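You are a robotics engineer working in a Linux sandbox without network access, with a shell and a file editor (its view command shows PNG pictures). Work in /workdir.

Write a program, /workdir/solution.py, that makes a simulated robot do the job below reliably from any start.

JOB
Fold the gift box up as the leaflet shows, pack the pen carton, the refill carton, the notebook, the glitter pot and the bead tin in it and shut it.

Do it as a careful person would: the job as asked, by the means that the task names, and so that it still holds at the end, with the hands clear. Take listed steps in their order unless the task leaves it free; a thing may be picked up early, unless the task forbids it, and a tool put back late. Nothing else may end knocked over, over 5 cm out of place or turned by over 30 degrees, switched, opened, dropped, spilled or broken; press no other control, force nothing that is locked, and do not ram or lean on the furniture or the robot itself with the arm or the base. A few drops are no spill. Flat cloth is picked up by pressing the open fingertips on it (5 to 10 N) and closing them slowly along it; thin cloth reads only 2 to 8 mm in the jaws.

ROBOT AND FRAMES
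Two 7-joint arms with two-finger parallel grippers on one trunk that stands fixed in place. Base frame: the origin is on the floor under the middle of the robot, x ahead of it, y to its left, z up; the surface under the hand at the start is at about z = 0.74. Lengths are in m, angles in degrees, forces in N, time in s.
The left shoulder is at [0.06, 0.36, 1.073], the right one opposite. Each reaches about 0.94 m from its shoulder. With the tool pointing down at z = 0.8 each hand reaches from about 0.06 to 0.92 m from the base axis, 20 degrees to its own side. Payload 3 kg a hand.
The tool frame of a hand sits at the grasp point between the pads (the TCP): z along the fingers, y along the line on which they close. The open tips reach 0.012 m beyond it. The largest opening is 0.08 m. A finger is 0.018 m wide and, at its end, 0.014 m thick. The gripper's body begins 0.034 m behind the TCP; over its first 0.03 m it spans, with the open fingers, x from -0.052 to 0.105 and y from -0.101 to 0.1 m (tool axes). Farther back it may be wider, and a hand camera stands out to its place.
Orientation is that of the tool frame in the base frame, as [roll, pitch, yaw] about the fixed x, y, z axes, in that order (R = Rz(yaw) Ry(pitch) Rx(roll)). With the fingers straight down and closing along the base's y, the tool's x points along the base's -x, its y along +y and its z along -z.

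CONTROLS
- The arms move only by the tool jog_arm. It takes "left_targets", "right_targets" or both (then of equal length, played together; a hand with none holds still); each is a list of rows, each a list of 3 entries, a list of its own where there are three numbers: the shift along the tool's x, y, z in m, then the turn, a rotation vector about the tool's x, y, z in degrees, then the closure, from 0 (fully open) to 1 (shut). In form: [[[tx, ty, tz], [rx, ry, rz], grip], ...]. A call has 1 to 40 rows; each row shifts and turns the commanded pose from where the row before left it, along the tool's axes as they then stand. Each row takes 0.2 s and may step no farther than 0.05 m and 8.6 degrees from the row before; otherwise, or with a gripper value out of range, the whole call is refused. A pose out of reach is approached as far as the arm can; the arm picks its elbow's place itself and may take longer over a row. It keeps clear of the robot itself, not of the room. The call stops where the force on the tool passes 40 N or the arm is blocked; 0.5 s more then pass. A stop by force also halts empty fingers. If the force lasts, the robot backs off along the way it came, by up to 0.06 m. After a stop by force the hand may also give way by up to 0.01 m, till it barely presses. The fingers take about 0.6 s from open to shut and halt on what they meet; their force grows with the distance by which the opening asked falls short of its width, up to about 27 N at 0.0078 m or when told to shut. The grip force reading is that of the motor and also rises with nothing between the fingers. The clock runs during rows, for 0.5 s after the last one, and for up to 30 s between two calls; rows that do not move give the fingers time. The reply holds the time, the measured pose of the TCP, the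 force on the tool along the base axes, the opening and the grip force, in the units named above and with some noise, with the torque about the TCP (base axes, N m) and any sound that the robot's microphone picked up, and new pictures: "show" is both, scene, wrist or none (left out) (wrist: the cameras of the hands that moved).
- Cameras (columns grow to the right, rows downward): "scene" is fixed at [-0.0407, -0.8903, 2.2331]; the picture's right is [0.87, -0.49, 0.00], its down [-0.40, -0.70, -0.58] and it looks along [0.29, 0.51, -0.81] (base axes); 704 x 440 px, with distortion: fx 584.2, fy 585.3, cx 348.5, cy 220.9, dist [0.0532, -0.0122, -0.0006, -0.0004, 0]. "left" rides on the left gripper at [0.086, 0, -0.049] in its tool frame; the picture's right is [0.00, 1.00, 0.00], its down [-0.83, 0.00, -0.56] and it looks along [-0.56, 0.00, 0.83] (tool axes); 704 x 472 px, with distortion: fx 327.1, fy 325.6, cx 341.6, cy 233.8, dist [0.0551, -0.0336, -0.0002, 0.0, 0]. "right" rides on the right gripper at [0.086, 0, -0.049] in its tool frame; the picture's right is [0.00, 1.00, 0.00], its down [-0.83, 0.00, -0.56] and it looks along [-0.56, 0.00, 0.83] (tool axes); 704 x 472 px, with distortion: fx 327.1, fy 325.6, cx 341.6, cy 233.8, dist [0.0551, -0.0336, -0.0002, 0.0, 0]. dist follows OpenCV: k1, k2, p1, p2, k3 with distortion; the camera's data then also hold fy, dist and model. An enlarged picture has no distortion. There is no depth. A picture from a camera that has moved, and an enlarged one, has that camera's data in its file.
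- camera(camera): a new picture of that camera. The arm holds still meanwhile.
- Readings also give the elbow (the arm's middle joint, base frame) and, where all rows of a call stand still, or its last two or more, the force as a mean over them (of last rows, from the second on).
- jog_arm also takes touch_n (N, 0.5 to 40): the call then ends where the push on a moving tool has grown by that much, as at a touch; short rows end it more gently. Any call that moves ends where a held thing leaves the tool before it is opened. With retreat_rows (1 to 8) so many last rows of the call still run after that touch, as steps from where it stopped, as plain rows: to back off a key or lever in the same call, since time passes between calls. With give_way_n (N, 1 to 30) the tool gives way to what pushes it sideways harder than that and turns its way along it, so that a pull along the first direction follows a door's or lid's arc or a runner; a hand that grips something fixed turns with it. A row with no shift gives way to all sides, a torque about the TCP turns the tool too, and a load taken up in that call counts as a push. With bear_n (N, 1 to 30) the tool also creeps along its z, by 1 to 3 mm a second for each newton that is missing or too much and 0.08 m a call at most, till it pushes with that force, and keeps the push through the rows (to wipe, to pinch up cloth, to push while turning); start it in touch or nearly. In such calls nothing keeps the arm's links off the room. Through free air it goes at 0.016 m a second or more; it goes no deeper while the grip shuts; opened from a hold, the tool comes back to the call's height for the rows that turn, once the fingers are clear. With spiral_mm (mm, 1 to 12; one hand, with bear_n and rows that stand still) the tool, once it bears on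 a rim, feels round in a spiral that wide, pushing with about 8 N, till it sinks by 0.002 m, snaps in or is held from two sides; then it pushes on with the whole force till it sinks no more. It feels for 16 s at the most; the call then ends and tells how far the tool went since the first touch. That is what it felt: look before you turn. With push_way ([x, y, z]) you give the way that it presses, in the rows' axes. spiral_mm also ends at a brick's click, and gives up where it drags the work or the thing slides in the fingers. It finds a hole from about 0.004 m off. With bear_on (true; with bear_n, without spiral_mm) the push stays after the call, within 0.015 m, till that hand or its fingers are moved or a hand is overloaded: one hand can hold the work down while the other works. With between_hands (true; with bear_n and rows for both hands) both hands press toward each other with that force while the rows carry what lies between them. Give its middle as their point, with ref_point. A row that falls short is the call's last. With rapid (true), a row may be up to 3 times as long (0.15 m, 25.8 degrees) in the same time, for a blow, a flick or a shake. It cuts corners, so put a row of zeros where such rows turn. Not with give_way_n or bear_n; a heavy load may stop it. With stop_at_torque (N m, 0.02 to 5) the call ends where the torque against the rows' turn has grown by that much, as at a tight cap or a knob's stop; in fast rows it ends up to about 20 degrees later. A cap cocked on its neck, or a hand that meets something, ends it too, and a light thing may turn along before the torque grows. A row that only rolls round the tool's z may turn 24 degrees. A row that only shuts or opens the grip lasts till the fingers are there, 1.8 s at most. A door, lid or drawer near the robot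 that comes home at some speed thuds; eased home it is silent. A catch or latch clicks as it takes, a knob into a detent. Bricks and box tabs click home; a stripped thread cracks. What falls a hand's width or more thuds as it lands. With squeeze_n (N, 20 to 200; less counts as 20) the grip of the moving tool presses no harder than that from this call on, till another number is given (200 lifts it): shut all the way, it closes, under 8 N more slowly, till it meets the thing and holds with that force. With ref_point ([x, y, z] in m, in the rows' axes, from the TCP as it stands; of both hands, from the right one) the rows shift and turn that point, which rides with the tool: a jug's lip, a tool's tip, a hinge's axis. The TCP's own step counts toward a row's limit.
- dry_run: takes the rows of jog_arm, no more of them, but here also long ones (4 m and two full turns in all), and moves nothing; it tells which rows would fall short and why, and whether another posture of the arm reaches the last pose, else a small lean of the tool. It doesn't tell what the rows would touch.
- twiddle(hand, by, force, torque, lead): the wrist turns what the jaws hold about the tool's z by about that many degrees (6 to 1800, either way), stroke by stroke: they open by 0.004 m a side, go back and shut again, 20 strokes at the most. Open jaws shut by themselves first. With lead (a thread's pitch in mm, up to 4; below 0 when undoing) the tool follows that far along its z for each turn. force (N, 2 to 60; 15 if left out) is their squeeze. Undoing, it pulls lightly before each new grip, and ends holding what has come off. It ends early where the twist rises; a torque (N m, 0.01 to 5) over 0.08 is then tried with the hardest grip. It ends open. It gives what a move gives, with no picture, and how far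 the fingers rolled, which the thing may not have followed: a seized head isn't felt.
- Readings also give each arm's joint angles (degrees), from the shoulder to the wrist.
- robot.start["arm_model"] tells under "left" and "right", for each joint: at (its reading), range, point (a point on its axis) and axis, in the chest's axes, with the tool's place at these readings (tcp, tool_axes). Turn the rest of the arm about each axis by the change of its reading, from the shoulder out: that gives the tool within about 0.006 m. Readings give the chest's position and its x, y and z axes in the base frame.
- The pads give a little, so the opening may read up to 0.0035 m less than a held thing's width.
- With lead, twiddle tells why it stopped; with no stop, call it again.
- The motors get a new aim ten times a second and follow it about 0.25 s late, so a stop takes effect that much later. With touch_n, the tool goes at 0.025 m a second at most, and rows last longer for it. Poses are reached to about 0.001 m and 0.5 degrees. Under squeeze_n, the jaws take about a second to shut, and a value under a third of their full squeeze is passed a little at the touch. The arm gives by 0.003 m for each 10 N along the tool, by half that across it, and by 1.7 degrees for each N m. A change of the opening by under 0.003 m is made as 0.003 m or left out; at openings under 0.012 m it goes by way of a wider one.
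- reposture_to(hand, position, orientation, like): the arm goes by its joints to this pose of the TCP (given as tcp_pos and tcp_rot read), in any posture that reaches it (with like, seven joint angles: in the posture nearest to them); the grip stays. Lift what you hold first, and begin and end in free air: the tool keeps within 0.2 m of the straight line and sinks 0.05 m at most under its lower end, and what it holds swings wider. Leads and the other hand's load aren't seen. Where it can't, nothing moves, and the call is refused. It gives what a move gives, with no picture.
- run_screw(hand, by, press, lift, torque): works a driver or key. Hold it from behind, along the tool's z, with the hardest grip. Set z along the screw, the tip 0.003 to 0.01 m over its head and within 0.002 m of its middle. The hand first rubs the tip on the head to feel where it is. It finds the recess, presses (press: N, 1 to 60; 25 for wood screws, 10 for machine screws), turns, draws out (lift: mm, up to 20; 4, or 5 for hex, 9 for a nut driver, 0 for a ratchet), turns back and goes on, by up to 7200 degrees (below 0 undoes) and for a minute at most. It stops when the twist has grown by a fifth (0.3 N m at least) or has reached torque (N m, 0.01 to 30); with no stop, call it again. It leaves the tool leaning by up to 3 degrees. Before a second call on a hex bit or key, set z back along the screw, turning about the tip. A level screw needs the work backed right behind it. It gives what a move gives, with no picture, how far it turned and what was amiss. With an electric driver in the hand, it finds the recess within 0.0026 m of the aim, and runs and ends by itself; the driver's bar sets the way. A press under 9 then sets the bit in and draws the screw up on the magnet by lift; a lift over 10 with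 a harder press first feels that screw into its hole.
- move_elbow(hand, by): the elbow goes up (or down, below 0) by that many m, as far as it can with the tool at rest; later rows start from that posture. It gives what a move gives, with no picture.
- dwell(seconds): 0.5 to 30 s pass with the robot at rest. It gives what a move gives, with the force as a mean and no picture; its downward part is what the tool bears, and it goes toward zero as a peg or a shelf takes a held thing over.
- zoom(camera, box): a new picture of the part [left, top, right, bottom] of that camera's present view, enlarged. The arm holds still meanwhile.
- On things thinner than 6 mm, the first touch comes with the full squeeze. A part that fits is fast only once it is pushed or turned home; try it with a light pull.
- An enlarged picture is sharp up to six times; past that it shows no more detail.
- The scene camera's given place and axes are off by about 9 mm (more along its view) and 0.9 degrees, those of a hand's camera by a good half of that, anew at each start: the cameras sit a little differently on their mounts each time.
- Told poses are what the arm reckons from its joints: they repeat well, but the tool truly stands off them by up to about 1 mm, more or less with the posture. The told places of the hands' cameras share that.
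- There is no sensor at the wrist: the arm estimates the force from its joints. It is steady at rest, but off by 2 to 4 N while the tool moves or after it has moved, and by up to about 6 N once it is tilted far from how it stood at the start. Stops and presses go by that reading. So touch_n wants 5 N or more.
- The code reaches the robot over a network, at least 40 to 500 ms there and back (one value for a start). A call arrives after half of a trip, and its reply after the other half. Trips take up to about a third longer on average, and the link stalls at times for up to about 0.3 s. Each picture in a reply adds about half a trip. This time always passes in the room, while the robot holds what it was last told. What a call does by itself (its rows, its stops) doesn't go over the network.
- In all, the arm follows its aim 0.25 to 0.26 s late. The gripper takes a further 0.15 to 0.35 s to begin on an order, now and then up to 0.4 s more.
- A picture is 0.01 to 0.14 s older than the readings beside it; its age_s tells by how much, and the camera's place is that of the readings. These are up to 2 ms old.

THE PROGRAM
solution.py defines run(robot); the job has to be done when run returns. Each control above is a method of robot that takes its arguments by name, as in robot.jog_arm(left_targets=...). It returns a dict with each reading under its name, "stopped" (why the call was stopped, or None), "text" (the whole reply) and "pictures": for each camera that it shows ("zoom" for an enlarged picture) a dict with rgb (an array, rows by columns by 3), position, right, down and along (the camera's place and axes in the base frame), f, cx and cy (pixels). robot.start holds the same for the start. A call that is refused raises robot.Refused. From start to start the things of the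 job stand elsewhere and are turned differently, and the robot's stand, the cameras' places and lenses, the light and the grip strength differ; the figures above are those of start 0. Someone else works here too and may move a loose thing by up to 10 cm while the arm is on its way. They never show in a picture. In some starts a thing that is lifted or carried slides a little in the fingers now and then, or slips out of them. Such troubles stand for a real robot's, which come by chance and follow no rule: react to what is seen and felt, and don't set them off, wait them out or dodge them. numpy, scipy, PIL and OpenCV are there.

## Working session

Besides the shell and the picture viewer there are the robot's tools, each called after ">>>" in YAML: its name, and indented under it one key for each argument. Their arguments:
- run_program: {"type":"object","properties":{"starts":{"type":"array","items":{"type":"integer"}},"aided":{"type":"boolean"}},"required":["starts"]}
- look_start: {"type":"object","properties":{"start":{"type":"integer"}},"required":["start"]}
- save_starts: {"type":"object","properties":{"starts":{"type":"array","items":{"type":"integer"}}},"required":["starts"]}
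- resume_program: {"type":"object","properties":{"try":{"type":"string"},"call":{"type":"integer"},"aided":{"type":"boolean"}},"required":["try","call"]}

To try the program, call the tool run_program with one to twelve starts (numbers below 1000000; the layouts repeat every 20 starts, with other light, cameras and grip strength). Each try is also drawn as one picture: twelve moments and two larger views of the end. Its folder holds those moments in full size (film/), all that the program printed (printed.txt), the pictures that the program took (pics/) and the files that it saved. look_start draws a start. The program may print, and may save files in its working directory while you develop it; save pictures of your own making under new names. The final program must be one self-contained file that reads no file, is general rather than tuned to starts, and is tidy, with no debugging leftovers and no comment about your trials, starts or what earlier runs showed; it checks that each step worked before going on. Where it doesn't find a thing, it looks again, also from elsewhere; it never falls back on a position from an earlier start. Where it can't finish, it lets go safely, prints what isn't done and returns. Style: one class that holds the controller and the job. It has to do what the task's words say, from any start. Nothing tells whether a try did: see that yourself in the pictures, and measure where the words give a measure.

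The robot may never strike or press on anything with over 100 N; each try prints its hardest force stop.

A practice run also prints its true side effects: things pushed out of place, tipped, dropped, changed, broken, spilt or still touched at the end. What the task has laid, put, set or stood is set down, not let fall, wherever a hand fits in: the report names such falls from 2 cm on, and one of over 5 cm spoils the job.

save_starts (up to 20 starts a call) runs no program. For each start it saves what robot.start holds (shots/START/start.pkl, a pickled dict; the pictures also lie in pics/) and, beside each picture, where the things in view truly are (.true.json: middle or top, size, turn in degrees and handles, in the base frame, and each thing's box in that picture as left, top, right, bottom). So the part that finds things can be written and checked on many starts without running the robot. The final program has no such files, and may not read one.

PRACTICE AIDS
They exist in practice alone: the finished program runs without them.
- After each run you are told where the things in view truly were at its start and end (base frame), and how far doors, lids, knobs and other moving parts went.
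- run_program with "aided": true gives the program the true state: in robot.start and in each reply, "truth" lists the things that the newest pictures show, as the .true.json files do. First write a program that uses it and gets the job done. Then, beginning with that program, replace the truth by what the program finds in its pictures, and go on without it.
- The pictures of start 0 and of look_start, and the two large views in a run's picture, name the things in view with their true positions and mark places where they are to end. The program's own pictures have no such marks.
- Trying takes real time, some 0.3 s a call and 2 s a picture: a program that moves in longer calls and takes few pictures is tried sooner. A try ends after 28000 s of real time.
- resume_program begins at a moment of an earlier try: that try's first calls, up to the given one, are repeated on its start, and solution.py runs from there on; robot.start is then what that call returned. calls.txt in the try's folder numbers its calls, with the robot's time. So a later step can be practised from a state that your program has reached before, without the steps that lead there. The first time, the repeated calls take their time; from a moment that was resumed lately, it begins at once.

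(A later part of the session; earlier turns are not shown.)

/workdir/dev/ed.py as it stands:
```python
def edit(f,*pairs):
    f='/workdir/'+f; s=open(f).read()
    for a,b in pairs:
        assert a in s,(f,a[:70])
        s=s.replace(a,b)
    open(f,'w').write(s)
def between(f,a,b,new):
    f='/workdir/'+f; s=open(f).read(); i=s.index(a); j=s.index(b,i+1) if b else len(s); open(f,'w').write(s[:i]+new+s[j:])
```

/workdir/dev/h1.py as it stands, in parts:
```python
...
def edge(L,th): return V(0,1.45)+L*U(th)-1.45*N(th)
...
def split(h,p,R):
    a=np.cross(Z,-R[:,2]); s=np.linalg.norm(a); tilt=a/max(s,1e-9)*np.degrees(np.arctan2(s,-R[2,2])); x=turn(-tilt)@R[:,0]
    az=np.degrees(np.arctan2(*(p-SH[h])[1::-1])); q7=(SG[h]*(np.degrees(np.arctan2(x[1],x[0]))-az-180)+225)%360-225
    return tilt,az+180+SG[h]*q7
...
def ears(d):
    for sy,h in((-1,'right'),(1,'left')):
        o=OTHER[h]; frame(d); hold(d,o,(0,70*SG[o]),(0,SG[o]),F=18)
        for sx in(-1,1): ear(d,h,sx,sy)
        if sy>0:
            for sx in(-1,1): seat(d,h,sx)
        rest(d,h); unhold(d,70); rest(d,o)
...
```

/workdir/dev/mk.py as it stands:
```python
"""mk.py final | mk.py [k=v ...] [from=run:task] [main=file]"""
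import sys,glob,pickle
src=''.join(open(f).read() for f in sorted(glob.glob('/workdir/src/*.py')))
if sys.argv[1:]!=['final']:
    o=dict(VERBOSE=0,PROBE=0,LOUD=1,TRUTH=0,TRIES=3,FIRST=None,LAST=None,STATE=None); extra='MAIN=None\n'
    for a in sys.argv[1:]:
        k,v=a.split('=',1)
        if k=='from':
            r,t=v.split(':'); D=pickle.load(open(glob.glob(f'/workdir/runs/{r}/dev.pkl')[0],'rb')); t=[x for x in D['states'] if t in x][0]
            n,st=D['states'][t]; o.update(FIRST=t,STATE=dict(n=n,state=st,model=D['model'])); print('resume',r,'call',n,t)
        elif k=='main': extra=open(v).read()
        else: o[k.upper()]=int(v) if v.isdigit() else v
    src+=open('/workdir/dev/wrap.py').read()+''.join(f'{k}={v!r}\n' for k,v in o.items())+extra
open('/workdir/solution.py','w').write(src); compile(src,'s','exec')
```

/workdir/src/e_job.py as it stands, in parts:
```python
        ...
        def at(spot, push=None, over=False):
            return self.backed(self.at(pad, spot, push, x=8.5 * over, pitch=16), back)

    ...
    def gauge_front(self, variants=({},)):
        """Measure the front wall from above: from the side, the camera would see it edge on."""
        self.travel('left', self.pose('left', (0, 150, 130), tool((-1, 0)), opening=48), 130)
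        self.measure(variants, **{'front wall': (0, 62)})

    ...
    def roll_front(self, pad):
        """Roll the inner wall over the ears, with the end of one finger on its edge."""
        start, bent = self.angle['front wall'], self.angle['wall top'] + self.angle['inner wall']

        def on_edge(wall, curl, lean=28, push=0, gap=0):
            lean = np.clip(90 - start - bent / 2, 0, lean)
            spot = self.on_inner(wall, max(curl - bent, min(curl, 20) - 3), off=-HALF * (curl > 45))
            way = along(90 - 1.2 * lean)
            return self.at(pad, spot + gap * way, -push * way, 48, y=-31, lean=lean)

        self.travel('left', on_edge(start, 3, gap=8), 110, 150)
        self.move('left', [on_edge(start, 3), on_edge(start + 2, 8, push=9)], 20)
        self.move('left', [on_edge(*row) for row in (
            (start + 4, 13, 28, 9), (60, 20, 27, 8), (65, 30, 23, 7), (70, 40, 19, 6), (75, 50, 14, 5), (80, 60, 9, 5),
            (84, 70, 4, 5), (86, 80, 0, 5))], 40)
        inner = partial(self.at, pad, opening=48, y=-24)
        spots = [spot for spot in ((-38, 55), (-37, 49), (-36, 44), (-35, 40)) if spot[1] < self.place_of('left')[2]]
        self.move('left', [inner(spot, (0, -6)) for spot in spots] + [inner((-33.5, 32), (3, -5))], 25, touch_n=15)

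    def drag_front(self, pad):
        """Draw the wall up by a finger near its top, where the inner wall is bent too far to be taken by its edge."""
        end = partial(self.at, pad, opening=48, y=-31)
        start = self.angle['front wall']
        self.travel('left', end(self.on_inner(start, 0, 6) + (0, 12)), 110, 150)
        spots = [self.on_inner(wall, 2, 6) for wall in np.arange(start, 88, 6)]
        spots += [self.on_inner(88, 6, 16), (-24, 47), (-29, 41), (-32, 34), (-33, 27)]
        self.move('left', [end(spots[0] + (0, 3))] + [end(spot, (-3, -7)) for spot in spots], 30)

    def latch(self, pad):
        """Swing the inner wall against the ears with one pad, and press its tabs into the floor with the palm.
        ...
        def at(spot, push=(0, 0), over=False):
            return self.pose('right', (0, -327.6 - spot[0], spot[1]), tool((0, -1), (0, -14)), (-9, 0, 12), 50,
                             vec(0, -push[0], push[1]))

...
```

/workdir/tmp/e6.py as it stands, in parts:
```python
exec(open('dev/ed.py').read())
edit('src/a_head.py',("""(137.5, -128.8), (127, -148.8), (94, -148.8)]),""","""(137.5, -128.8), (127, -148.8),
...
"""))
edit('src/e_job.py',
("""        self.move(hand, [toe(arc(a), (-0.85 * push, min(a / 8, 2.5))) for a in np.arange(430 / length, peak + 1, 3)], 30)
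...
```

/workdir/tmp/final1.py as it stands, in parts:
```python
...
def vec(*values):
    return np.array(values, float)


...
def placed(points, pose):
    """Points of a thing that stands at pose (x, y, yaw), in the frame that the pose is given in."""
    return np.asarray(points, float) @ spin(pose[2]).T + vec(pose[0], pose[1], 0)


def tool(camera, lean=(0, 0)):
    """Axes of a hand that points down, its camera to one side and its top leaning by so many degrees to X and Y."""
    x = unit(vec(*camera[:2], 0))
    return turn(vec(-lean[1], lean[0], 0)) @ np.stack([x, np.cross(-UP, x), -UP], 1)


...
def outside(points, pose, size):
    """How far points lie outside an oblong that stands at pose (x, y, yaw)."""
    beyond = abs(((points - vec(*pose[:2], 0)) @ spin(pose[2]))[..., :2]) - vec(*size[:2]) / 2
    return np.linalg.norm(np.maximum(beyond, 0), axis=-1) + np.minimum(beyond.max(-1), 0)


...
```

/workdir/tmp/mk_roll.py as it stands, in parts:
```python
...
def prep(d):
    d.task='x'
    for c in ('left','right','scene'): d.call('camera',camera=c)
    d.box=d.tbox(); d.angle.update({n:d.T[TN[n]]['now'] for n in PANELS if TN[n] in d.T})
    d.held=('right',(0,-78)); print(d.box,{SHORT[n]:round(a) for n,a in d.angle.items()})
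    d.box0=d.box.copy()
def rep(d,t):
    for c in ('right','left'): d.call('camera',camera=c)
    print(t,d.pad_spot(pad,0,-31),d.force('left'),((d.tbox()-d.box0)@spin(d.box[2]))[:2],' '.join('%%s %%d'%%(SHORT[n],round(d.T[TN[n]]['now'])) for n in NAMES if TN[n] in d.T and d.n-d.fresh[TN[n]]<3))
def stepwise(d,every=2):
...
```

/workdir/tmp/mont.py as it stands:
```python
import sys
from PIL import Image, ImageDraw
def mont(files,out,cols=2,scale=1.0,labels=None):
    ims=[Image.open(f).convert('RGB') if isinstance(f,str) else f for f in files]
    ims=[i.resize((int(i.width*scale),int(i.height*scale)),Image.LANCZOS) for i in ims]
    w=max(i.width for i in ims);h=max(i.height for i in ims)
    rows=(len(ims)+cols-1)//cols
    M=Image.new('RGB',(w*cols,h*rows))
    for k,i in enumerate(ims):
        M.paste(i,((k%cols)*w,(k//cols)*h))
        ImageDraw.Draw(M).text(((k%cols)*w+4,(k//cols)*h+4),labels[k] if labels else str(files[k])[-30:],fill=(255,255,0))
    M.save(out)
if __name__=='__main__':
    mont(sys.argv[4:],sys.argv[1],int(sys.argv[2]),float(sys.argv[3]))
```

>>> resume_program:
  try: "105_start129"
  call: 163
  aided: true

```text
start 129: the program ran to its end; ended at 361 s after 17 calls; force stops 0; side effects: gift box is still touched; gift box front is still touched; gift box inner is still touched; gift box right side is still touched; gift box left side is still touched; picture: runs/110_start129/film.png
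truly, at the start (base frame, m): gift box middle [0.523, -0.038, 0.741], turned -159.0 degrees; pen carton middle [0.573, 0.33, 0.768], turned -94.0 degrees; gift box inside top [0.524, -0.039, 0.743], turned -159.0 degrees; refill carton middle [0.517, 0.342, 0.766], turned -91.0 degrees; notebook middle [0.425, 0.383, 0.766], turned -88.0 degrees; glitter pot middle [0.447, 0.29, 0.767], turned -92.0 degrees; bead tin middle [0.372, 0.292, 0.767], turned -92.0 degrees; gift box front wall middle [0.479, 0.075, 0.741], turned to -0.0 degrees (shut 90.0, open 0.0); gift box wall top middle [0.469, 0.1, 0.741], turned to -0.0 degrees (shut 90.0, open 0.0); gift box inner wall middle [0.46, 0.125, 0.741], turned to 0.0 degrees (shut 90.0, open 0.0); gift box right front ear middle [0.371, 0.034, 0.741], turned to -0.0 degrees (shut 90.0, open 0.0); gift box left front ear middle [0.586, 0.118, 0.741], turned to -0.0 degrees (shut 90.0, open 0.0); order board middle [0.468, 0.334, 0.749], turned -92.0 degrees; gift box right side middle [0.416, -0.08, 0.741], turned to 0.0 degrees (shut 90.0, open 0.0); gift box left side middle [0.631, 0.004, 0.741], turned to 0.0 degrees (shut 90.0, open 0.0); gift box back wall middle [0.567, -0.15, 0.741], turned to -0.0 degrees (shut 90.0, open 0.0)
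truly, at the end (base frame, m): gift box middle [0.518, -0.034, 0.741], turned 177.0 degrees; gift box inside top [0.518, -0.036, 0.743], turned 177.0 degrees; bead tin middle [0.372, 0.292, 0.767], turned -92.0 degrees; gift box inner wall middle [0.522, 0.042, 0.788], turned to 16.4 degrees (shut 90.0, open 0.0); gift box wall top middle [0.524, 0.069, 0.789], turned to 90.8 degrees (shut 90.0, open 0.0); gift box front wall middle [0.524, 0.067, 0.765], turned to 78.0 degrees (shut 90.0, open 0.0); gift box back wall middle [0.512, -0.155, 0.742], turned to 0.3 degrees (shut 90.0, open 0.0); gift box right back ear middle [0.449, -0.124, 0.765], turned to 89.0 degrees (shut 90.0, open 0.0); gift box left back ear middle [0.578, -0.133, 0.765], turned to 84.4 degrees (shut 90.0, open 0.0); gift box right front ear middle [0.461, 0.063, 0.766], turned to 88.9 degrees (shut 90.0, open 0.0); gift box right side middle [0.427, -0.029, 0.766], turned to 89.8 degrees (shut 90.0, open 0.0); gift box left side middle [0.61, -0.039, 0.766], turned to 89.8 degrees (shut 90.0, open 0.0); gift box lid middle [0.506, -0.27, 0.742], turned to -0.4 degrees (shut 90.0, open 0.0); gift box right lid wing middle [0.4, -0.268, 0.742], turned to 0.0 degrees (shut 90.0, open 0.0); gift box left lid wing middle [0.611, -0.279, 0.742], turned to 0.0 degrees (shut 90.0, open 0.0); gift box lid flap middle [0.5, -0.381, 0.742], turned to 0.0 degrees (shut 90.0, open 0.0)
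truly, parts that move: gift box front wall turns from 90 (shut) to 0 (open) degrees: -0 at the start, -0 to 80.2 on the way, 78 at the end; gift box wall top turns from 90 (shut) to 0 (open) degrees: -0 at the start, -0 to 90.8 on the way, 90.8 at the end; gift box inner wall turns from 90 (shut) to 0 (open) degrees: 0 at the start, 0 to 16.4 on the way, 16.4 at the end; gift box right front ear turns from 90 (shut) to 0 (open) degrees: -0 at the start, -0 to 88.9 on the way, 88.9 at the end; gift box left front ear turns from 90 (shut) to 0 (open) degrees: -0 at the start, -0 to 89 on the way, 89 at the end; gift box right side turns from 90 (shut) to 0 (open) degrees: 0 at the start, 0 to 89.8 on the way, 89.8 at the end; gift box left side turns from 90 (shut) to 0 (open) degrees: 0 at the start, 0 to 89.8 on the way, 89.8 at the end; gift box back wall turns from 90 (shut) to 0 (open) degrees: -0 at the start, -0 to 0.3 on the way, 0.3 at the end
[518. -34.  -3.] {'floor': 0, 'fw': 80, 'wt': 66, 'iw': 15, 'bw': 0, 'lid': 0, 'flap': 0, 'ns': 86, 'nfe': 88, 'nbe': 89, 'nwing': 0, 'fs': 82, 'ffe': 0, 'fbe': 84, 'fwing': 0}
start [-43.2  68.2] [1.3 0.2 4.8] [0. 0.] fw 80 wt 66 iw 15 nfe 88 ns 86 fs 82
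(-38, 55) [-45.6  52.4] [0.7 0.6 4.2] [0. 0.] fw 79 wt 85 iw 16 nfe 88 ns 88 fs 88
(-37, 49) [-45.3  47.7] [ 0.4 -1.4  8.8] [0. 0.] fw 79 wt 89 iw 16 nfe 89 ns 89 fs 89
(-36, 44) [-45.1  47.2] [-3.3 -1.9 17.7] [0. 0.] fw 78 wt 90 iw 16 nfe 89 ns 90 fs 90
(-35, 40) [-45.   46.8] [-6.3 -0.7 26.9] [0. 0.] fw 78 wt 91 iw 16 nfe 89 ns 90 fs 90
end 87 MB 17 360 rt 27
```

```bash
cd /workdir; python3 - <<'E'
exec(open('dev/ed.py').read())
edit('src/e_job.py',
('''        """Roll the inner wall over the ears, with the end of one finger on its edge."""
''','''        """Roll the inner wall over the ears, with the end of one finger on its edge.

        The front wall has to be upright before the inner wall comes level, or that would rest on top of the ears.
        """
'''),
("return self.at(pad, spot + gap * way, -push * way, 48, y=-31, lean=lean)","return self.at(pad, spot + gap * way, -push * way, 48, y=-32.5, lean=lean)"),
('''            (start + 4, 13, 28, 9), (60, 20, 27, 8), (65, 30, 23, 7), (70, 40, 19, 6), (75, 50, 14, 5), (80, 60, 9, 5),
            (84, 70, 4, 5), (86, 80, 0, 5))], 40)''','''            (start + 4, 13, 28, 9), (60, 20, 27, 8), (66, 30, 23, 7), (72, 40, 19, 6), (79, 50, 14, 5), (85, 59, 9, 5),
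            (89, 68, 4, 5), (90, 80, 0, 5))], 40)'''),
("((-38, 55), (-37, 49), (-36, 44), (-35, 40))","((-42, 55), (-42, 49), (-41, 44), (-39, 40))"),
("[inner((-33.5, 32), (3, -5))]","[inner((-35, 32), (3, -5))]"))
E
cat > tmp/b1.py <<'E'
def MAIN(d):
    prep(d); d.box=vec(*placed((0,DY,0),d.box)[:2],d.box[2]); d.angle['front wall']+=DA
    mv=d.move
    def move(h,way,*a,**k):
        try: mv(h,way,*a,**k)
        finally:
            if a and a[0] in (40,25): rep(d,len(way))
    d.move=move
    try: d.roll_front(pad); d.latch(pad); rep(d,'latched')
    except Failed as f: print(str(f)[:60])
E
(cat tmp/b1.py; echo "DY,DA=-1,1.5") > tmp/b2.py; python3 tmp/mk_roll.py tmp/b2.py
```

```text
(no output)
```

>>> resume_program:
  try: "105_start129"
  call: 160
  aided: true

```text
start 129: the program ran to its end; ended at 355 s after 11 calls; force stops 0; side effects: gift box is still touched; gift box roll is still touched; gift box inner is still touched; picture: runs/111_start129/film.png
truly, at the start (base frame, m): gift box middle [0.523, -0.038, 0.741], turned -159.0 degrees; pen carton middle [0.573, 0.33, 0.768], turned -94.0 degrees; gift box inside top [0.524, -0.039, 0.743], turned -159.0 degrees; refill carton middle [0.517, 0.342, 0.766], turned -91.0 degrees; notebook middle [0.425, 0.383, 0.766], turned -88.0 degrees; glitter pot middle [0.447, 0.29, 0.767], turned -92.0 degrees; bead tin middle [0.372, 0.292, 0.767], turned -92.0 degrees; gift box front wall middle [0.479, 0.075, 0.741], turned to -0.0 degrees (shut 90.0, open 0.0); gift box wall top middle [0.469, 0.1, 0.741], turned to -0.0 degrees (shut 90.0, open 0.0); gift box inner wall middle [0.46, 0.125, 0.741], turned to 0.0 degrees (shut 90.0, open 0.0); gift box right front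 ear middle [0.371, 0.034, 0.741], turned to -0.0 degrees (shut 90.0, open 0.0); gift box left front ear middle [0.586, 0.118, 0.741], turned to -0.0 degrees (shut 90.0, open 0.0); order board middle [0.468, 0.334, 0.749], turned -92.0 degrees; gift box right side middle [0.416, -0.08, 0.741], turned to 0.0 degrees (shut 90.0, open 0.0); gift box left side middle [0.631, 0.004, 0.741], turned to 0.0 degrees (shut 90.0, open 0.0); gift box back wall middle [0.567, -0.15, 0.741], turned to -0.0 degrees (shut 90.0, open 0.0)
truly, at the end (base frame, m): gift box middle [0.518, -0.035, 0.741], turned 177.0 degrees; gift box inside top [0.518, -0.036, 0.743], turned 177.0 degrees; bead tin middle [0.372, 0.292, 0.767], turned -92.0 degrees; gift box inner wall middle [0.522, 0.037, 0.79], turned to 9.7 degrees (shut 90.0, open 0.0); gift box wall top middle [0.523, 0.063, 0.79], turned to 87.8 degrees (shut 90.0, open 0.0); gift box front wall middle [0.523, 0.064, 0.766], turned to 83.8 degrees (shut 90.0, open 0.0); gift box back wall middle [0.512, -0.155, 0.742], turned to 0.1 degrees (shut 90.0, open 0.0); gift box right back ear middle [0.448, -0.125, 0.766], turned to 89.0 degrees (shut 90.0, open 0.0); gift box left back ear middle [0.578, -0.134, 0.766], turned to 84.4 degrees (shut 90.0, open 0.0); gift box right front ear middle [0.46, 0.062, 0.766], turned to 89.5 degrees (shut 90.0, open 0.0); gift box right side middle [0.426, -0.03, 0.766], turned to 88.3 degrees (shut 90.0, open 0.0); gift box left side middle [0.61, -0.039, 0.766], turned to 88.3 degrees (shut 90.0, open 0.0); gift box lid middle [0.506, -0.271, 0.742], turned to -0.1 degrees (shut 90.0, open 0.0); gift box right lid wing middle [0.4, -0.268, 0.742], turned to 0.0 degrees (shut 90.0, open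 0.0); gift box left lid wing middle [0.611, -0.279, 0.742], turned to 0.0 degrees (shut 90.0, open 0.0); gift box lid flap middle [0.5, -0.382, 0.741], turned to 0.0 degrees (shut 90.0, open 0.0)
truly, parts that move: gift box front wall turns from 90 (shut) to 0 (open) degrees: -0 at the start, -0 to 83.8 on the way, 83.8 at the end; gift box wall top turns from 90 (shut) to 0 (open) degrees: -0 at the start, -0 to 87.8 on the way, 87.8 at the end; gift box inner wall turns from 90 (shut) to 0 (open) degrees: 0 at the start, 0 to 13.3 on the way, 9.7 at the end; gift box right front ear turns from 90 (shut) to 0 (open) degrees: -0 at the start, -0 to 89.6 on the way, 89.5 at the end; gift box left front ear turns from 90 (shut) to 0 (open) degrees: -0 at the start, -0 to 92.5 on the way, 92.5 at the end; gift box right side turns from 90 (shut) to 0 (open) degrees: 0 at the start, 0 to 88.3 on the way, 88.3 at the end; gift box left side turns from 90 (shut) to 0 (open) degrees: 0 at the start, 0 to 88.3 on the way, 88.3 at the end; gift box back wall turns from 90 (shut) to 0 (open) degrees: -0 at the start, -0 to 0.3 on the way, 0.1 at the end
[518. -34.  -3.] {'floor': 0, 'fw': 46, 'wt': 1, 'iw': 1, 'bw': 0, 'lid': 0, 'flap': 0, 'ns': 86, 'nfe': 83, 'nbe': 89, 'nwing': 0, 'fs': 84, 'ffe': 81, 'fbe': 85, 'fwing': 0}
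8 [-47.4  63.1] [1.6 0.1 3.2] [0. 0.] fw 83 wt 71 iw 13 nfe 89 ffe 92 ns 86 fs 84
5 [-50.6  50. ] [-1.4  1.3  3.8] [ 0.1 -1. ] fw 84 wt 88 iw 10 nfe 90 ns 88 fs 88
stopped in row 7 (left hand): the force on the tool changed 
end 88 MB 11 354 rt 29
```

```bash
cd /workdir; python3 - <<'E'
exec(open('dev/ed.py').read())
edit('src/e_job.py',
('''        """Roll the inner wall over the ears, with the end of one finger on its edge.

        The front wall has to be upright before the inner wall comes level, or that would rest on top of the ears.
        """
''','''        """Roll the inner wall over the ears with the end of one finger on its edge. The other finger stays outside."""
'''),
("-push * way, 48, y=-32.5, lean=lean)","-push * way, 60, y=-38.5, lean=lean)"),
('''        inner = partial(self.at, pad, opening=48, y=-24)
        spots =''','''        inner = partial(self.at, pad, opening=60, y=-30)
        spots ='''),
('''        inner = partial(self.at, pad, opening=48, y=-24)
        self.move('right',''','''        inner = partial(self.at, pad, opening=60, y=-30)
        self.move('right','''),
("end = partial(self.at, pad, opening=48, y=-31)","end = partial(self.at, pad, opening=60, y=-37)"),
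("tool((-1, 0)), opening=48), 130)","tool((-1, 0)), opening=60), 130)"),
("((-42, 55), (-42, 49), (-41, 44), (-39, 40))","((-40, 55), (-40, 49), (-39, 44), (-37, 40))"),
("[inner((-35, 32), (3, -5))]","[inner((-34, 32), (3, -5))]"),
('''(66, 30, 23, 7), (72, 40, 19, 6), (79, 50, 14, 5), (85, 59, 9, 5),
            (89, 68, 4, 5), (90, 80, 0, 5))], 40)''','''(66, 30, 23, 7), (72, 40, 19, 6), (77, 50, 14, 5), (82, 60, 9, 5),
            (86, 70, 4, 5), (88, 80, 0, 5))], 40)'''))
E
sed -i 's/pad_spot(pad,0,-31)/pad_spot(pad,0,-37)/' tmp/mk_roll.py
(cat tmp/b1.py; echo "DY,DA=-1,1.5") > tmp/b2.py; python3 tmp/mk_roll.py tmp/b2.py
```

```text
(no output)
```

>>> resume_program:
  try: "105_start129"
  call: 160
  aided: true

```text
start 129: the program ran to its end; ended at 370 s after 18 calls; force stops 0; side effects: gift box is still touched; gift box right side is still touched; picture: runs/112_start129/film.png
truly, at the start (base frame, m): gift box middle [0.523, -0.038, 0.741], turned -159.0 degrees; pen carton middle [0.573, 0.33, 0.768], turned -94.0 degrees; gift box inside top [0.524, -0.039, 0.743], turned -159.0 degrees; refill carton middle [0.517, 0.342, 0.766], turned -91.0 degrees; notebook middle [0.425, 0.383, 0.766], turned -88.0 degrees; glitter pot middle [0.447, 0.29, 0.767], turned -92.0 degrees; bead tin middle [0.372, 0.292, 0.767], turned -92.0 degrees; gift box front wall middle [0.479, 0.075, 0.741], turned to -0.0 degrees (shut 90.0, open 0.0); gift box wall top middle [0.469, 0.1, 0.741], turned to -0.0 degrees (shut 90.0, open 0.0); gift box inner wall middle [0.46, 0.125, 0.741], turned to 0.0 degrees (shut 90.0, open 0.0); gift box right front ear middle [0.371, 0.034, 0.741], turned to -0.0 degrees (shut 90.0, open 0.0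); gift box left front ear middle [0.586, 0.118, 0.741], turned to -0.0 degrees (shut 90.0, open 0.0); order board middle [0.468, 0.334, 0.749], turned -92.0 degrees; gift box right side middle [0.416, -0.08, 0.741], turned to 0.0 degrees (shut 90.0, open 0.0); gift box left side middle [0.631, 0.004, 0.741], turned to 0.0 degrees (shut 90.0, open 0.0); gift box back wall middle [0.567, -0.15, 0.741], turned to -0.0 degrees (shut 90.0, open 0.0)
truly, at the end (base frame, m): gift box middle [0.518, -0.032, 0.741], turned 177.0 degrees; gift box inside top [0.518, -0.033, 0.743], turned 177.0 degrees; bead tin middle [0.372, 0.292, 0.767], turned -92.0 degrees; gift box wall top middle [0.522, 0.062, 0.79], turned to 88.6 degrees (shut 90.0, open 0.0); gift box back wall middle [0.512, -0.152, 0.741], turned to 0.2 degrees (shut 90.0, open 0.0); gift box front wall middle [0.522, 0.065, 0.766], turned to 89.4 degrees (shut 90.0, open 0.0); gift box right back ear middle [0.449, -0.122, 0.766], turned to 89.0 degrees (shut 90.0, open 0.0); gift box left back ear middle [0.578, -0.13, 0.766], turned to 84.4 degrees (shut 90.0, open 0.0); gift box right front ear middle [0.46, 0.065, 0.766], turned to 89.6 degrees (shut 90.0, open 0.0); gift box right side middle [0.426, -0.027, 0.766], turned to 89.6 degrees (shut 90.0, open 0.0); gift box left side middle [0.609, -0.036, 0.766], turned to 89.5 degrees (shut 90.0, open 0.0); gift box lid middle [0.507, -0.268, 0.742], turned to -0.2 degrees (shut 90.0, open 0.0); gift box right lid wing middle [0.401, -0.266, 0.742], turned to 0.0 degrees (shut 90.0, open 0.0); gift box left lid wing middle [0.612, -0.276, 0.742], turned to 0.0 degrees (shut 90.0, open 0.0); gift box lid flap middle [0.501, -0.379, 0.741], turned to 0.0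 degrees (shut 90.0, open 0.0); order board middle [0.468, 0.334, 0.749], turned -92.0 degrees
truly, parts that move: gift box front wall turns from 90 (shut) to 0 (open) degrees: -0 at the start, -0 to 89.7 on the way, 89.4 at the end; gift box wall top turns from 90 (shut) to 0 (open) degrees: -0 at the start, -0 to 89.5 on the way, 88.6 at the end; gift box inner wall turns from 90 (shut) to 0 (open) degrees: 0 at the start, 0 to 107.7 on the way, 90.5 at the end; gift box right front ear turns from 90 (shut) to 0 (open) degrees: -0 at the start, -0 to 89.6 on the way, 89.6 at the end; gift box left front ear turns from 90 (shut) to 0 (open) degrees: -0 at the start, -0 to 91.8 on the way, 91.8 at the end; gift box right side turns from 90 (shut) to 0 (open) degrees: 0 at the start, 0 to 89.6 on the way, 89.6 at the end; gift box left side turns from 90 (shut) to 0 (open) degrees: 0 at the start, 0 to 89.7 on the way, 89.5 at the end; gift box back wall turns from 90 (shut) to 0 (open) degrees: -0 at the start, -0 to 0.4 on the way, 0.2 at the end
[518. -34.  -3.] {'floor': 0, 'fw': 46, 'wt': 1, 'iw': 1, 'bw': 0, 'lid': 0, 'flap': 0, 'ns': 86, 'nfe': 83, 'nbe': 89, 'nwing': 0, 'fs': 84, 'ffe': 81, 'fbe': 85, 'fwing': 0}
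8 [-45.5  65. ] [-0.3 -0.4  4.2] [0. 0.] fw 82 wt 68 iw 15 nfe 89 ffe 92 ns 86 fs 83
5 [-42.5  30.6] [-0.8 -6.8  4. ] [0. 0.] fw 84 wt 77 iw 51 nfe 89 ns 90 fs 90
latched [-26.2  68.4] [-0.4  2.   1.2] [-0.1  2. ] fw 89 wt 89 iw 90 nfe 90 ns 90 fs 90
end 88 MB 18 369 rt 56
```

```bash
cd /workdir; (cat tmp/b1.py; echo "DY,DA=1,-2.5") > tmp/b2.py; python3 tmp/mk_roll.py tmp/b2.py; P=runs/105_start127; grep -n camera $P/calls.txt | wc -l; ls $P/pics | grep png | tr '\n' ' ' | tail -c 1300; ls $P/film
```

```text
137
66_left.png 167_right.png 173_left.png 174_right.png 183_left.png 184_right.png 191_left.png 192_right.png 205_left.png 206_right.png 207_left.png 208_right.png 211_left.png 212_right.png 214_left.png 215_right.png 220_left.png 221_right.png 230_left.png 231_right.png 234_left.png 235_right.png 244_left.png 245_right.png 248_left.png 249_right.png 255_left.png 256_right.png 264_left.png 265_right.png 269_left.png 270_right.png 279_left.png 280_right.png 283_left.png 284_right.png 289_left.png 290_right.png 299_left.png 300_right.png 305_left.png 306_right.png 310_left.png 311_right.png 328_left.png 329_right.png 331_left.png 334_left.png 339_left.png 340_right.png 345_left.png 346_right.png 348_left.png 349_right.png 354_left.png 360_left.png 361_right.png 366_left.png 367_right.png 369_left.png 370_right.png 375_left.png 376_right.png 378_left.png 379_right.png 385_left.png 390_left.png 392_left.png 397_left.png 399_left.png 404_left.png 405_right.png 411_left.png 416_left.png 418_left.png 423_left.png 424_right.png 430_left.png 432_left.png 437_left.png 438_right.png 443_left.png 445_left.png 451_left.png 452_right.png 457_left.png 459_left.png 461_left.png 462_right.png 481_left.png 482_right.png 483_left.png 484_right.png 492_left.png 493_right.png 494_left.png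 495_right.png 00_0s.png
01_38s.png
02_80s.png
03_103s.png
04_145s.png
05_188s.png
06_264s.png
07_333s.png
08_460s.png
09_573s.png
10_748s.png
11_792s.png
```

>>> resume_program:
  try: "105_start129"
  call: 160
  aided: true

```text
start 129: the program ran to its end; ended at 362 s after 14 calls; force stops 1, the hardest at 42 N; side effects: gift box is still touched; gift box inner is still touched; gift box back is still touched; gift box right back ear is still touched; gift box left back ear is still touched; picture: runs/113_start129/film.png
truly, at the start (base frame, m): gift box middle [0.523, -0.038, 0.741], turned -159.0 degrees; pen carton middle [0.573, 0.33, 0.768], turned -94.0 degrees; gift box inside top [0.524, -0.039, 0.743], turned -159.0 degrees; refill carton middle [0.517, 0.342, 0.766], turned -91.0 degrees; notebook middle [0.425, 0.383, 0.766], turned -88.0 degrees; glitter pot middle [0.447, 0.29, 0.767], turned -92.0 degrees; bead tin middle [0.372, 0.292, 0.767], turned -92.0 degrees; gift box front wall middle [0.479, 0.075, 0.741], turned to -0.0 degrees (shut 90.0, open 0.0); gift box wall top middle [0.469, 0.1, 0.741], turned to -0.0 degrees (shut 90.0, open 0.0); gift box inner wall middle [0.46, 0.125, 0.741], turned to 0.0 degrees (shut 90.0, open 0.0); gift box right front ear middle [0.371, 0.034, 0.741], turned to -0.0 degrees (shut 90.0, open 0.0); gift box left front ear middle [0.586, 0.118, 0.741], turned to -0.0 degrees (shut 90.0, open 0.0); order board middle [0.468, 0.334, 0.749], turned -92.0 degrees; gift box right side middle [0.416, -0.08, 0.741], turned to 0.0 degrees (shut 90.0, open 0.0); gift box left side middle [0.631, 0.004, 0.741], turned to 0.0 degrees (shut 90.0, open 0.0); gift box back wall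 middle [0.567, -0.15, 0.741], turned to -0.0 degrees (shut 90.0, open 0.0)
truly, at the end (base frame, m): gift box middle [0.521, -0.013, 0.741], turned 177.0 degrees; gift box inside top [0.521, -0.014, 0.743], turned 177.0 degrees; bead tin middle [0.372, 0.292, 0.767], turned -92.0 degrees; gift box front wall middle [0.526, 0.085, 0.766], turned to 87.2 degrees (shut 90.0, open 0.0); gift box inner wall middle [0.525, 0.062, 0.773], turned to 50.8 degrees (shut 90.0, open 0.0); gift box wall top middle [0.526, 0.083, 0.79], turned to 86.8 degrees (shut 90.0, open 0.0); gift box back wall middle [0.514, -0.133, 0.741], turned to 0.0 degrees (shut 90.0, open 0.0); gift box right front ear middle [0.463, 0.084, 0.766], turned to 89.4 degrees (shut 90.0, open 0.0); gift box right back ear middle [0.447, -0.115, 0.766], turned to 61.9 degrees (shut 90.0, open 0.0); gift box left back ear middle [0.582, -0.121, 0.766], turned to 65.3 degrees (shut 90.0, open 0.0); gift box left side middle [0.612, -0.018, 0.766], turned to 89.3 degrees (shut 90.0, open 0.0); gift box right side middle [0.429, -0.008, 0.766], turned to 89.3 degrees (shut 90.0, open 0.0); gift box lid middle [0.508, -0.249, 0.741], turned to -0.0 degrees (shut 90.0, open 0.0); gift box right lid wing middle [0.402, -0.246, 0.741], turned to 0.0 degrees (shut 90.0, open 0.0); gift box left lid wing middle [0.614, -0.258, 0.741], turned to 0.0 degrees (shut 90.0, open 0.0); gift box lid flap middle [0.502, -0.36, 0.741], turned to 0.0 degrees (shut 90.0, open 0.0)
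truly, parts that move: gift box front wall turns from 90 (shut) to 0 (open) degrees: -0 at the start, -0 to 90.6 on the way, 87.2 at the end; gift box wall top turns from 90 (shut) to 0 (open) degrees: -0 at the start, -0 to 97.4 on the way, 86.8 at the end; gift box inner wall turns from 90 (shut) to 0 (open) degrees: 0 at the start, 0 to 62.6 on the way, 50.8 at the end; gift box right front ear turns from 90 (shut) to 0 (open) degrees: -0 at the start, -0 to 93.3 on the way, 89.4 at the end; gift box left front ear turns from 90 (shut) to 0 (open) degrees: -0 at the start, -0 to 98 on the way, 98 at the end; gift box right side turns from 90 (shut) to 0 (open) degrees: 0 at the start, 0 to 90.1 on the way, 89.3 at the end; gift box left side turns from 90 (shut) to 0 (open) degrees: 0 at the start, 0 to 90.1 on the way, 89.3 at the end; gift box back wall turns from 90 (shut) to 0 (open) degrees: -0 at the start, -0 to 0.4 on the way, 0 at the end
[518. -34.  -3.] {'floor': 0, 'fw': 46, 'wt': 1, 'iw': 1, 'bw': 0, 'lid': 0, 'flap': 0, 'ns': 86, 'nfe': 83, 'nbe': 89, 'nwing': 0, 'fs': 84, 'ffe': 81, 'fbe': 85, 'fwing': 0}
8 [-45.2  64.8] [2.  1.5 3.3] [0. 0.] fw 91 wt 60 iw 15 nfe 93 ffe 98 ns 86 fs 83
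5 [-41.2  31.2] [-0.6 -1.9  5.5] [0. 0.] fw 89 wt 97 iw 28 nfe 90 ns 90 fs 90
stopped in row 11 (left hand): the force on the tool passed 
end 87 MB 14 361 rt 36
```

```bash
cd /workdir; python3 - <<'E'
exec(open('dev/ed.py').read())
edit('src/e_job.py',
("-push * way, 60, y=-38.5, lean=lean)","-push * way, 60, y=-38, lean=lean)"),
("((-40, 55), (-40, 49), (-39, 44), (-37, 40))","((-38, 55), (-37, 49), (-36, 44), (-35, 40))"),
("[inner((-34, 32), (3, -5))]","[inner((-33.5, 32), (3, -5))]"),
('''(66, 30, 23, 7), (72, 40, 19, 6), (77, 50, 14, 5), (82, 60, 9, 5),
            (86, 70, 4, 5), (88, 80, 0, 5))], 40)''','''(65, 30, 23, 7), (70, 40, 19, 6), (75, 50, 14, 5), (80, 60, 9, 5),
            (84, 70, 4, 5), (86, 80, 0, 5))], 40)'''))
E
sed -i 's/if a and a\[0\] in (40,25): rep/if a and a[0] in (40,25,30): rep/' tmp/b1.py
(cat tmp/b1.py; echo "DY,DA=1,-2.5") > tmp/b2.py; python3 tmp/mk_roll.py tmp/b2.py; P=runs/105_start127/pics;  python3 tmp/mont.py tmp/m.png 3 0.85 $P/334_left.png $P/339_left.png $P/345_left.png $P/348_left.png $P/354_left.png $P/360_left.png $P/369_left.png $P/378_left.png $P/385_left.png
```

```text
(no output)
```

>>> resume_program:
  try: "105_start129"
  call: 160
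  aided: true

```text
start 129: the program ran to its end; ended at 362 s after 16 calls; force stops 1, the hardest at 41 N; side effects: gift box is still touched; gift box inner is still touched; gift box back is still touched; gift box right back ear is still touched; picture: runs/114_start129/film.png
truly, at the start (base frame, m): gift box middle [0.523, -0.038, 0.741], turned -159.0 degrees; pen carton middle [0.573, 0.33, 0.768], turned -94.0 degrees; gift box inside top [0.524, -0.039, 0.743], turned -159.0 degrees; refill carton middle [0.517, 0.342, 0.766], turned -91.0 degrees; notebook middle [0.425, 0.383, 0.766], turned -88.0 degrees; glitter pot middle [0.447, 0.29, 0.767], turned -92.0 degrees; bead tin middle [0.372, 0.292, 0.767], turned -92.0 degrees; gift box front wall middle [0.479, 0.075, 0.741], turned to -0.0 degrees (shut 90.0, open 0.0); gift box wall top middle [0.469, 0.1, 0.741], turned to -0.0 degrees (shut 90.0, open 0.0); gift box inner wall middle [0.46, 0.125, 0.741], turned to 0.0 degrees (shut 90.0, open 0.0); gift box right front ear middle [0.371, 0.034, 0.741], turned to -0.0 degrees (shut 90.0, open 0.0); gift box left front ear middle [0.586, 0.118, 0.741], turned to -0.0 degrees (shut 90.0, open 0.0); order board middle [0.468, 0.334, 0.749], turned -92.0 degrees; gift box right side middle [0.416, -0.08, 0.741], turned to 0.0 degrees (shut 90.0, open 0.0); gift box left side middle [0.631, 0.004, 0.741], turned to 0.0 degrees (shut 90.0, open 0.0); gift box back wall middle [0.567, -0.15, 0.741], turned to -0.0 degrees (shut 90.0, open 0.0)
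truly, at the end (base frame, m): gift box middle [0.52, -0.017, 0.741], turned 177.0 degrees; gift box inside top [0.52, -0.019, 0.743], turned 177.0 degrees; bead tin middle [0.372, 0.292, 0.767], turned -92.0 degrees; gift box front wall middle [0.525, 0.08, 0.766], turned to 88.0 degrees (shut 90.0, open 0.0); gift box inner wall middle [0.524, 0.059, 0.771], turned to 52.6 degrees (shut 90.0, open 0.0); gift box wall top middle [0.525, 0.077, 0.79], turned to 91.1 degrees (shut 90.0, open 0.0); gift box back wall middle [0.514, -0.138, 0.742], turned to 0.1 degrees (shut 90.0, open 0.0); gift box right front ear middle [0.462, 0.079, 0.766], turned to 89.5 degrees (shut 90.0, open 0.0); gift box right back ear middle [0.448, -0.116, 0.766], turned to 71.5 degrees (shut 90.0, open 0.0); gift box left back ear middle [0.581, -0.122, 0.766], turned to 72.0 degrees (shut 90.0, open 0.0); gift box right side middle [0.428, -0.013, 0.766], turned to 89.2 degrees (shut 90.0, open 0.0); gift box left side middle [0.612, -0.022, 0.766], turned to 89.2 degrees (shut 90.0, open 0.0); gift box lid middle [0.508, -0.253, 0.742], turned to -0.1 degrees (shut 90.0, open 0.0); gift box right lid wing middle [0.402, -0.251, 0.742], turned to 0.0 degrees (shut 90.0, open 0.0); gift box left lid wing middle [0.613, -0.262, 0.742], turned to 0.0 degrees (shut 90.0, open 0.0); gift box lid flap middle [0.502, -0.364, 0.742], turned to 0.0 degrees (shut 90.0, open 0.0)
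truly, parts that move: gift box front wall turns from 90 (shut) to 0 (open) degrees: -0 at the start, -0 to 90.3 on the way, 88 at the end; gift box wall top turns from 90 (shut) to 0 (open) degrees: -0 at the start, -0 to 97.3 on the way, 91.1 at the end; gift box inner wall turns from 90 (shut) to 0 (open) degrees: 0 at the start, 0 to 62.3 on the way, 52.6 at the end; gift box right front ear turns from 90 (shut) to 0 (open) degrees: -0 at the start, -0 to 92.6 on the way, 89.5 at the end; gift box left front ear turns from 90 (shut) to 0 (open) degrees: -0 at the start, -0 to 97.5 on the way, 97.5 at the end; gift box right side turns from 90 (shut) to 0 (open) degrees: 0 at the start, 0 to 90.1 on the way, 89.2 at the end; gift box left side turns from 90 (shut) to 0 (open) degrees: 0 at the start, 0 to 90.1 on the way, 89.2 at the end; gift box back wall turns from 90 (shut) to 0 (open) degrees: -0 at the start, -0 to 0.4 on the way, 0.1 at the end
[518. -34.  -3.] {'floor': 0, 'fw': 46, 'wt': 1, 'iw': 1, 'bw': 0, 'lid': 0, 'flap': 0, 'ns': 86, 'nfe': 83, 'nbe': 89, 'nwing': 0, 'fs': 84, 'ffe': 81, 'fbe': 85, 'fwing': 0}
8 [-43.9  66.5] [ 0.7 -0.1  4.2] [0. 0.] fw 90 wt 58 iw 15 nfe 93 ffe 98 ns 86 fs 83
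5 [-40.   31.3] [-2.3 -2.1  5.9] [0. 0.] fw 88 wt 97 iw 29 nfe 90 ns 90 fs 90
5 [-19.8  25.7] [ -0.2 -14.9  -1.7] [-0.1  2. ] fw 89 wt 97 iw 62 nfe 90 ns 90 fs 90
stopped in row 10 (left hand): the force on the tool passed 
end 87 MB 16 362 rt 43
```

View /workdir/tmp/m.png

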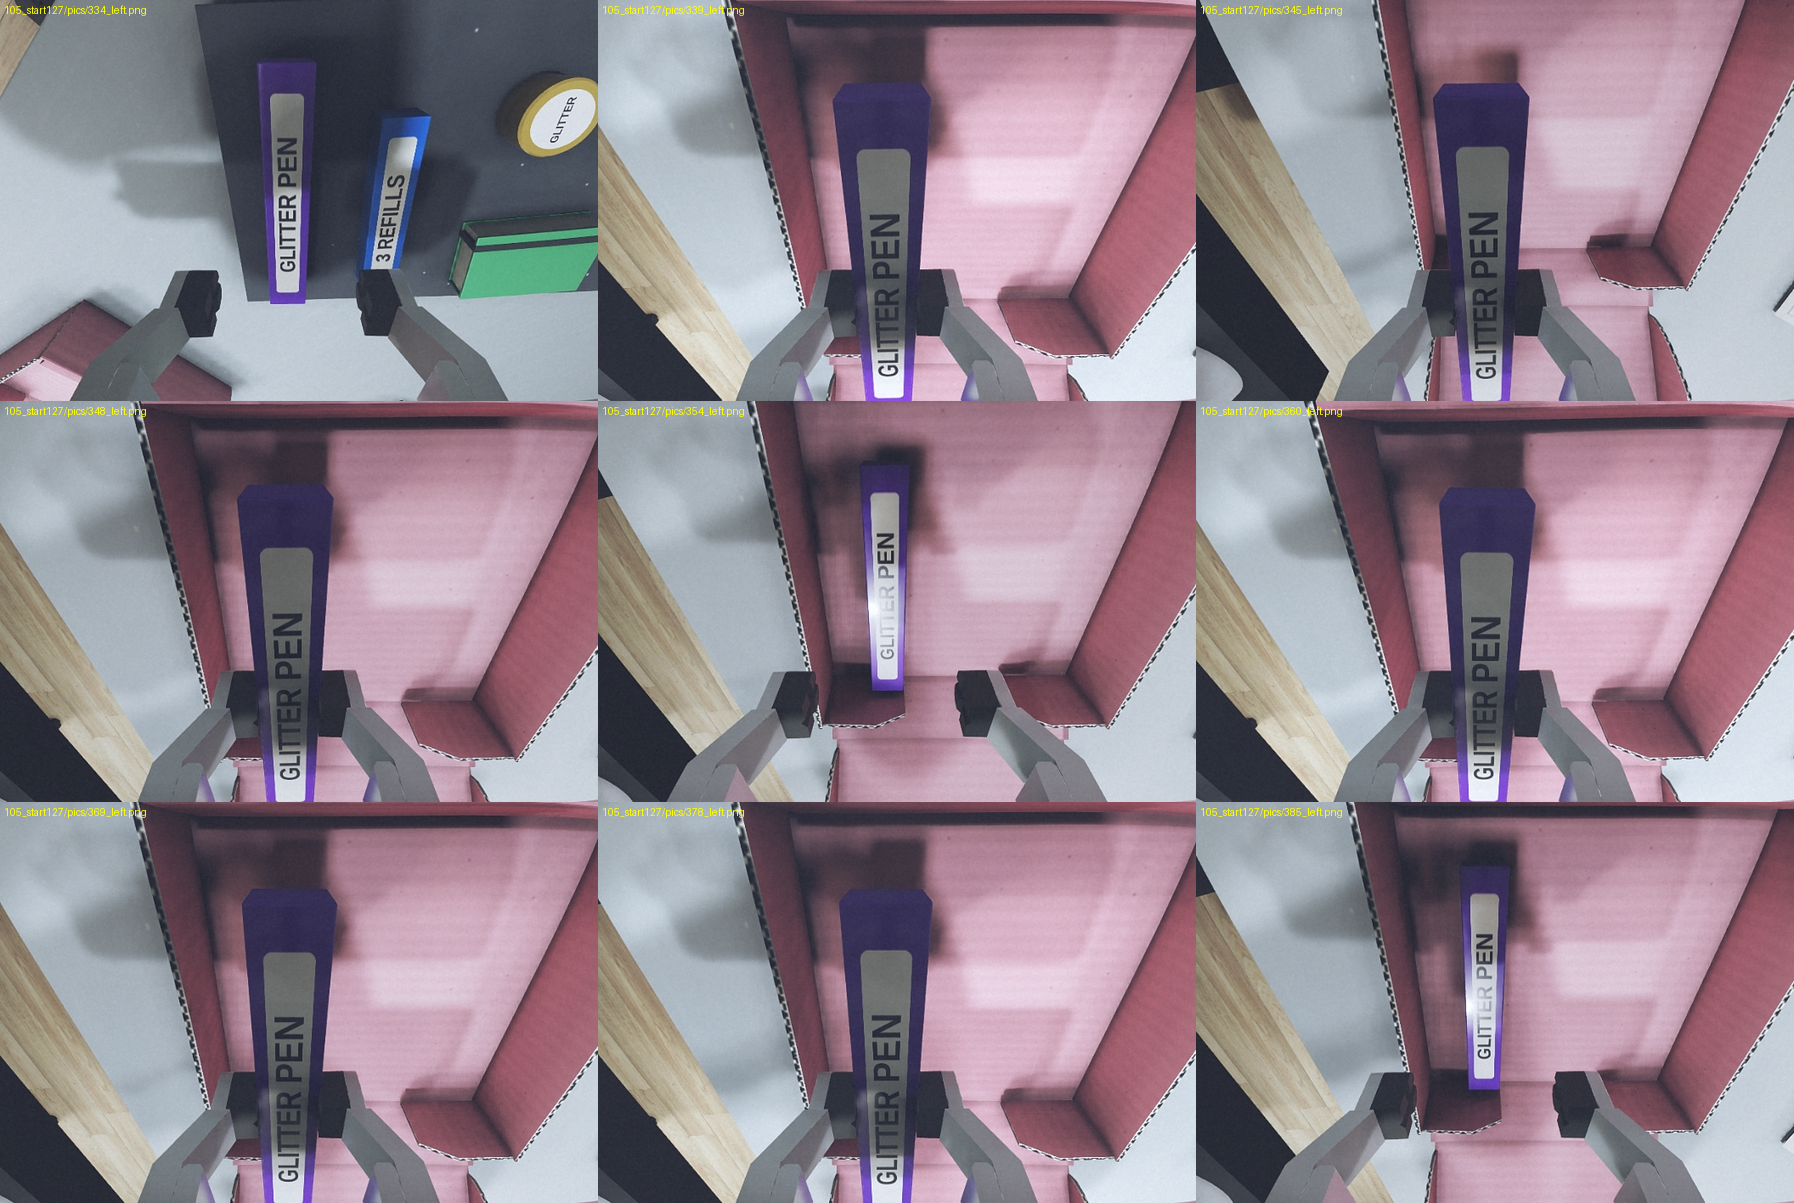

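```bash
cd /workdir; P=runs/105_start127; python3 - <<'E'
L=[l.split() for l in open('/workdir/runs/105_start127/calls.txt') if l[0].isdigit()]
prev=0;out=[]
for l in L:
    n,t=int(l[0]),float(l[1])
    if 272<=n<=345: out.append('%d:%s %.1f'%(n,l[3][:3],t-prev))
    prev=t
print(' | '.join(out))
E
cat dev/off.py; cat $P/pics/339_left.json | head -c 900
```

```text
272:jog 1.8 | 273:jog 0.9 | 274:jog 4.4 | 275:jog 1.8 | 276:jog 3.1 | 277:dwe 3.6 | 278:jog 3.6 | 279:jog 4.4 | 280:jog 6.1 | 281:dwe 4.6 | 282:jog 4.3 | 283:jog 0.8 | 284:jog 1.5 | 285:jog 2.2 | 286:cam 0.1 | 287:cam 0.2 | 288:jog 3.0 | 289:cam 0.1 | 290:jog 7.9 | 291:cam 0.1 | 292:jog 2.2 | 293:jog 2.2 | 294:jog 1.8 | 295:jog 3.0 | 296:cam 0.1 | 297:cam 0.2 | 298:jog 2.7 | 299:jog 1.8 | 300:jog 1.0 | 301:jog 1.2 | 302:cam 0.1 | 303:cam 0.2 | 304:jog 1.8 | 305:cam 0.1 | 306:cam 0.2 | 307:jog 1.4 | 308:jog 3.2 | 309:jog 2.4 | 310:jog 1.8 | 311:cam 0.1 | 312:jog 2.2 | 313:jog 2.9 | 314:jog 1.8 | 315:jog 1.6 | 316:cam 0.1 | 317:cam 0.2 | 318:jog 1.4 | 319:jog 1.8 | 320:jog 1.0 | 321:jog 1.2 | 322:cam 0.1 | 323:cam 0.2 | 324:jog 1.8 | 325:cam 0.1 | 326:cam 0.2 | 327:jog 1.5 | 328:jog 1.8 | 329:jog 1.0 | 330:jog 1.2 | 331:cam 0.1 | 332:cam 0.2 | 333:jog 1.8 | 334:cam 0.1 | 335:cam 0.2 | 336:jog 1.4 | 337:jog 3.4 | 338:jog 2.6 | 339:jog 1.9 | 340:cam 0.1 | 341:jog 2.8 | 342:jog 1.7 | 343:jog 1.4 | 344:jog 1.4 | 345:cam 0.1
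import json,glob,sys,time
from PIL import Image
import os,pickle
src=''.join(open(f).read() for f in sorted(glob.glob('/workdir/src/*.py')))+'''
class G(GiftBox):
    def __init__(s): s.mount={h:np.zeros(6) for h in HANDS}; s.angle={n:0. for n in PANELS}; s.held=None; s.white=np.ones(3,np.float32)
'''
exec(src); np.set_printoptions(precision=2,suppress=True,linewidth=200)
def pic(f,width=80):
    k=json.load(open(f.replace('.png','.json'))); k['rgb']=np.array(Image.open(f).convert('RGB'))
    A=np.array([k['right'],k['down'],k['along']]).T; C=np.array([[0,1,0],[-.827,0,-.562],[-.562,0,.827]]).T; R=A@C.T
    return G.develop('left' if 'left' in f.split('/')[-1] else 'right',k,(1000*np.array(k['position'])-TABLE*UP-R@vec(86,0,-49),R),width,(vec(0,0,5000),np.eye(3)))
def draw(g,v,cuts=False,k=1):
    im=cv2.resize(v.picture['rgb'],None,fx=k,fy=k,interpolation=cv2.INTER_CUBIC); e=g.outline(v,cuts=cuts); sh,w=g.snap(e,1.5)
    for p,q in zip(e.uv,w): cv2.circle(im,tuple(int(x) for x in np.round((p+.5)*k-.5)),1,(0,160,0) if q>.4 else (0,0,255),-1)
    return im
def sheet(ims,cols,f='/workdir/tmp/m.png',k=1):
    ims=ims+[ims[0]*0]*(-len(ims)%cols); im=np.vstack([np.hstack(ims[i:i+cols]) for i in range(0,len(ims),cols)])
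    Image.fromarray(cv2.resize(im,None,fx=k,fy=k,interpolation=cv2.INTER_AREA)).save(f)
def load(run):
    d=glob.glob(f'/workdir/runs/{run}')[0]; D=pickle.load(open(d+'/dev.pkl','rb'))
    P=[(f,json.load(open(f))) for f in sorted(glob.glob(d+'/pics/*.json')) if 'true' not in f and ('left' in f or 'right' in f)]
    i=0
    for r in D['log']:
        r['files']=[]
        for pos,hand,pose,w in r['views']:
            j=[k for k in range(i,len(P)) if hand in P[k][0].split('/')[-1] and np.abs(np.subtract(P[k][1]['position'],pos)).max()<2e-5]
            j=j[0]; r['files'].append(P[j][0]); i=j+1
    return D
def views(r):
    out=[]
    for i,(f,(pos,hand,pose,w)) in enumerate(zip(r['files'],r['views'])):
        k=json.load(open(f)); k['rgb']=np.array(Image.open(f.replace('.json','.png')).convert('RGB')); out.append(G.develop(hand,k,pose,w,r['views'][1-i][2]))
    return out
def at_rec(r,after=False):
    g=G(); g.mount=dict(r['mount']); g.held=r['held']; g.box=r['box' if after else 'box0'].copy(); g.angle=dict(r['angle' if after else 'angle0']); return g
def show(run,ns,k=0.62,cuts=False,cols=4):
    D=load(run); ims=[]
    for r in D['log']:
        if r['n'] in ns:
            for v in views(r):
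                im=draw(at_rec(r,True),v,cuts); cv2.putText(im,str(r['n'])+v.hand[0],(5,25),0,.9,(255,255,0),2); ims.append(im)
    sheet(ims,cols,k=k)
{"position": [0.4696, -0.0324, 0.8753], "right": [0.9938, -0.1108, -0.0025], "down": [-0.0933, -0.8485, 0.521], "along": [-0.0598, -0.5175, -0.8535], "f": 327.1, "cx": 341.6, "cy": 233.8, "fy": 325.6, "dist": [0.0551, -0.0336, -0.0002, 0.0, 0], "model": "radial", "age_s": 0.03}
```

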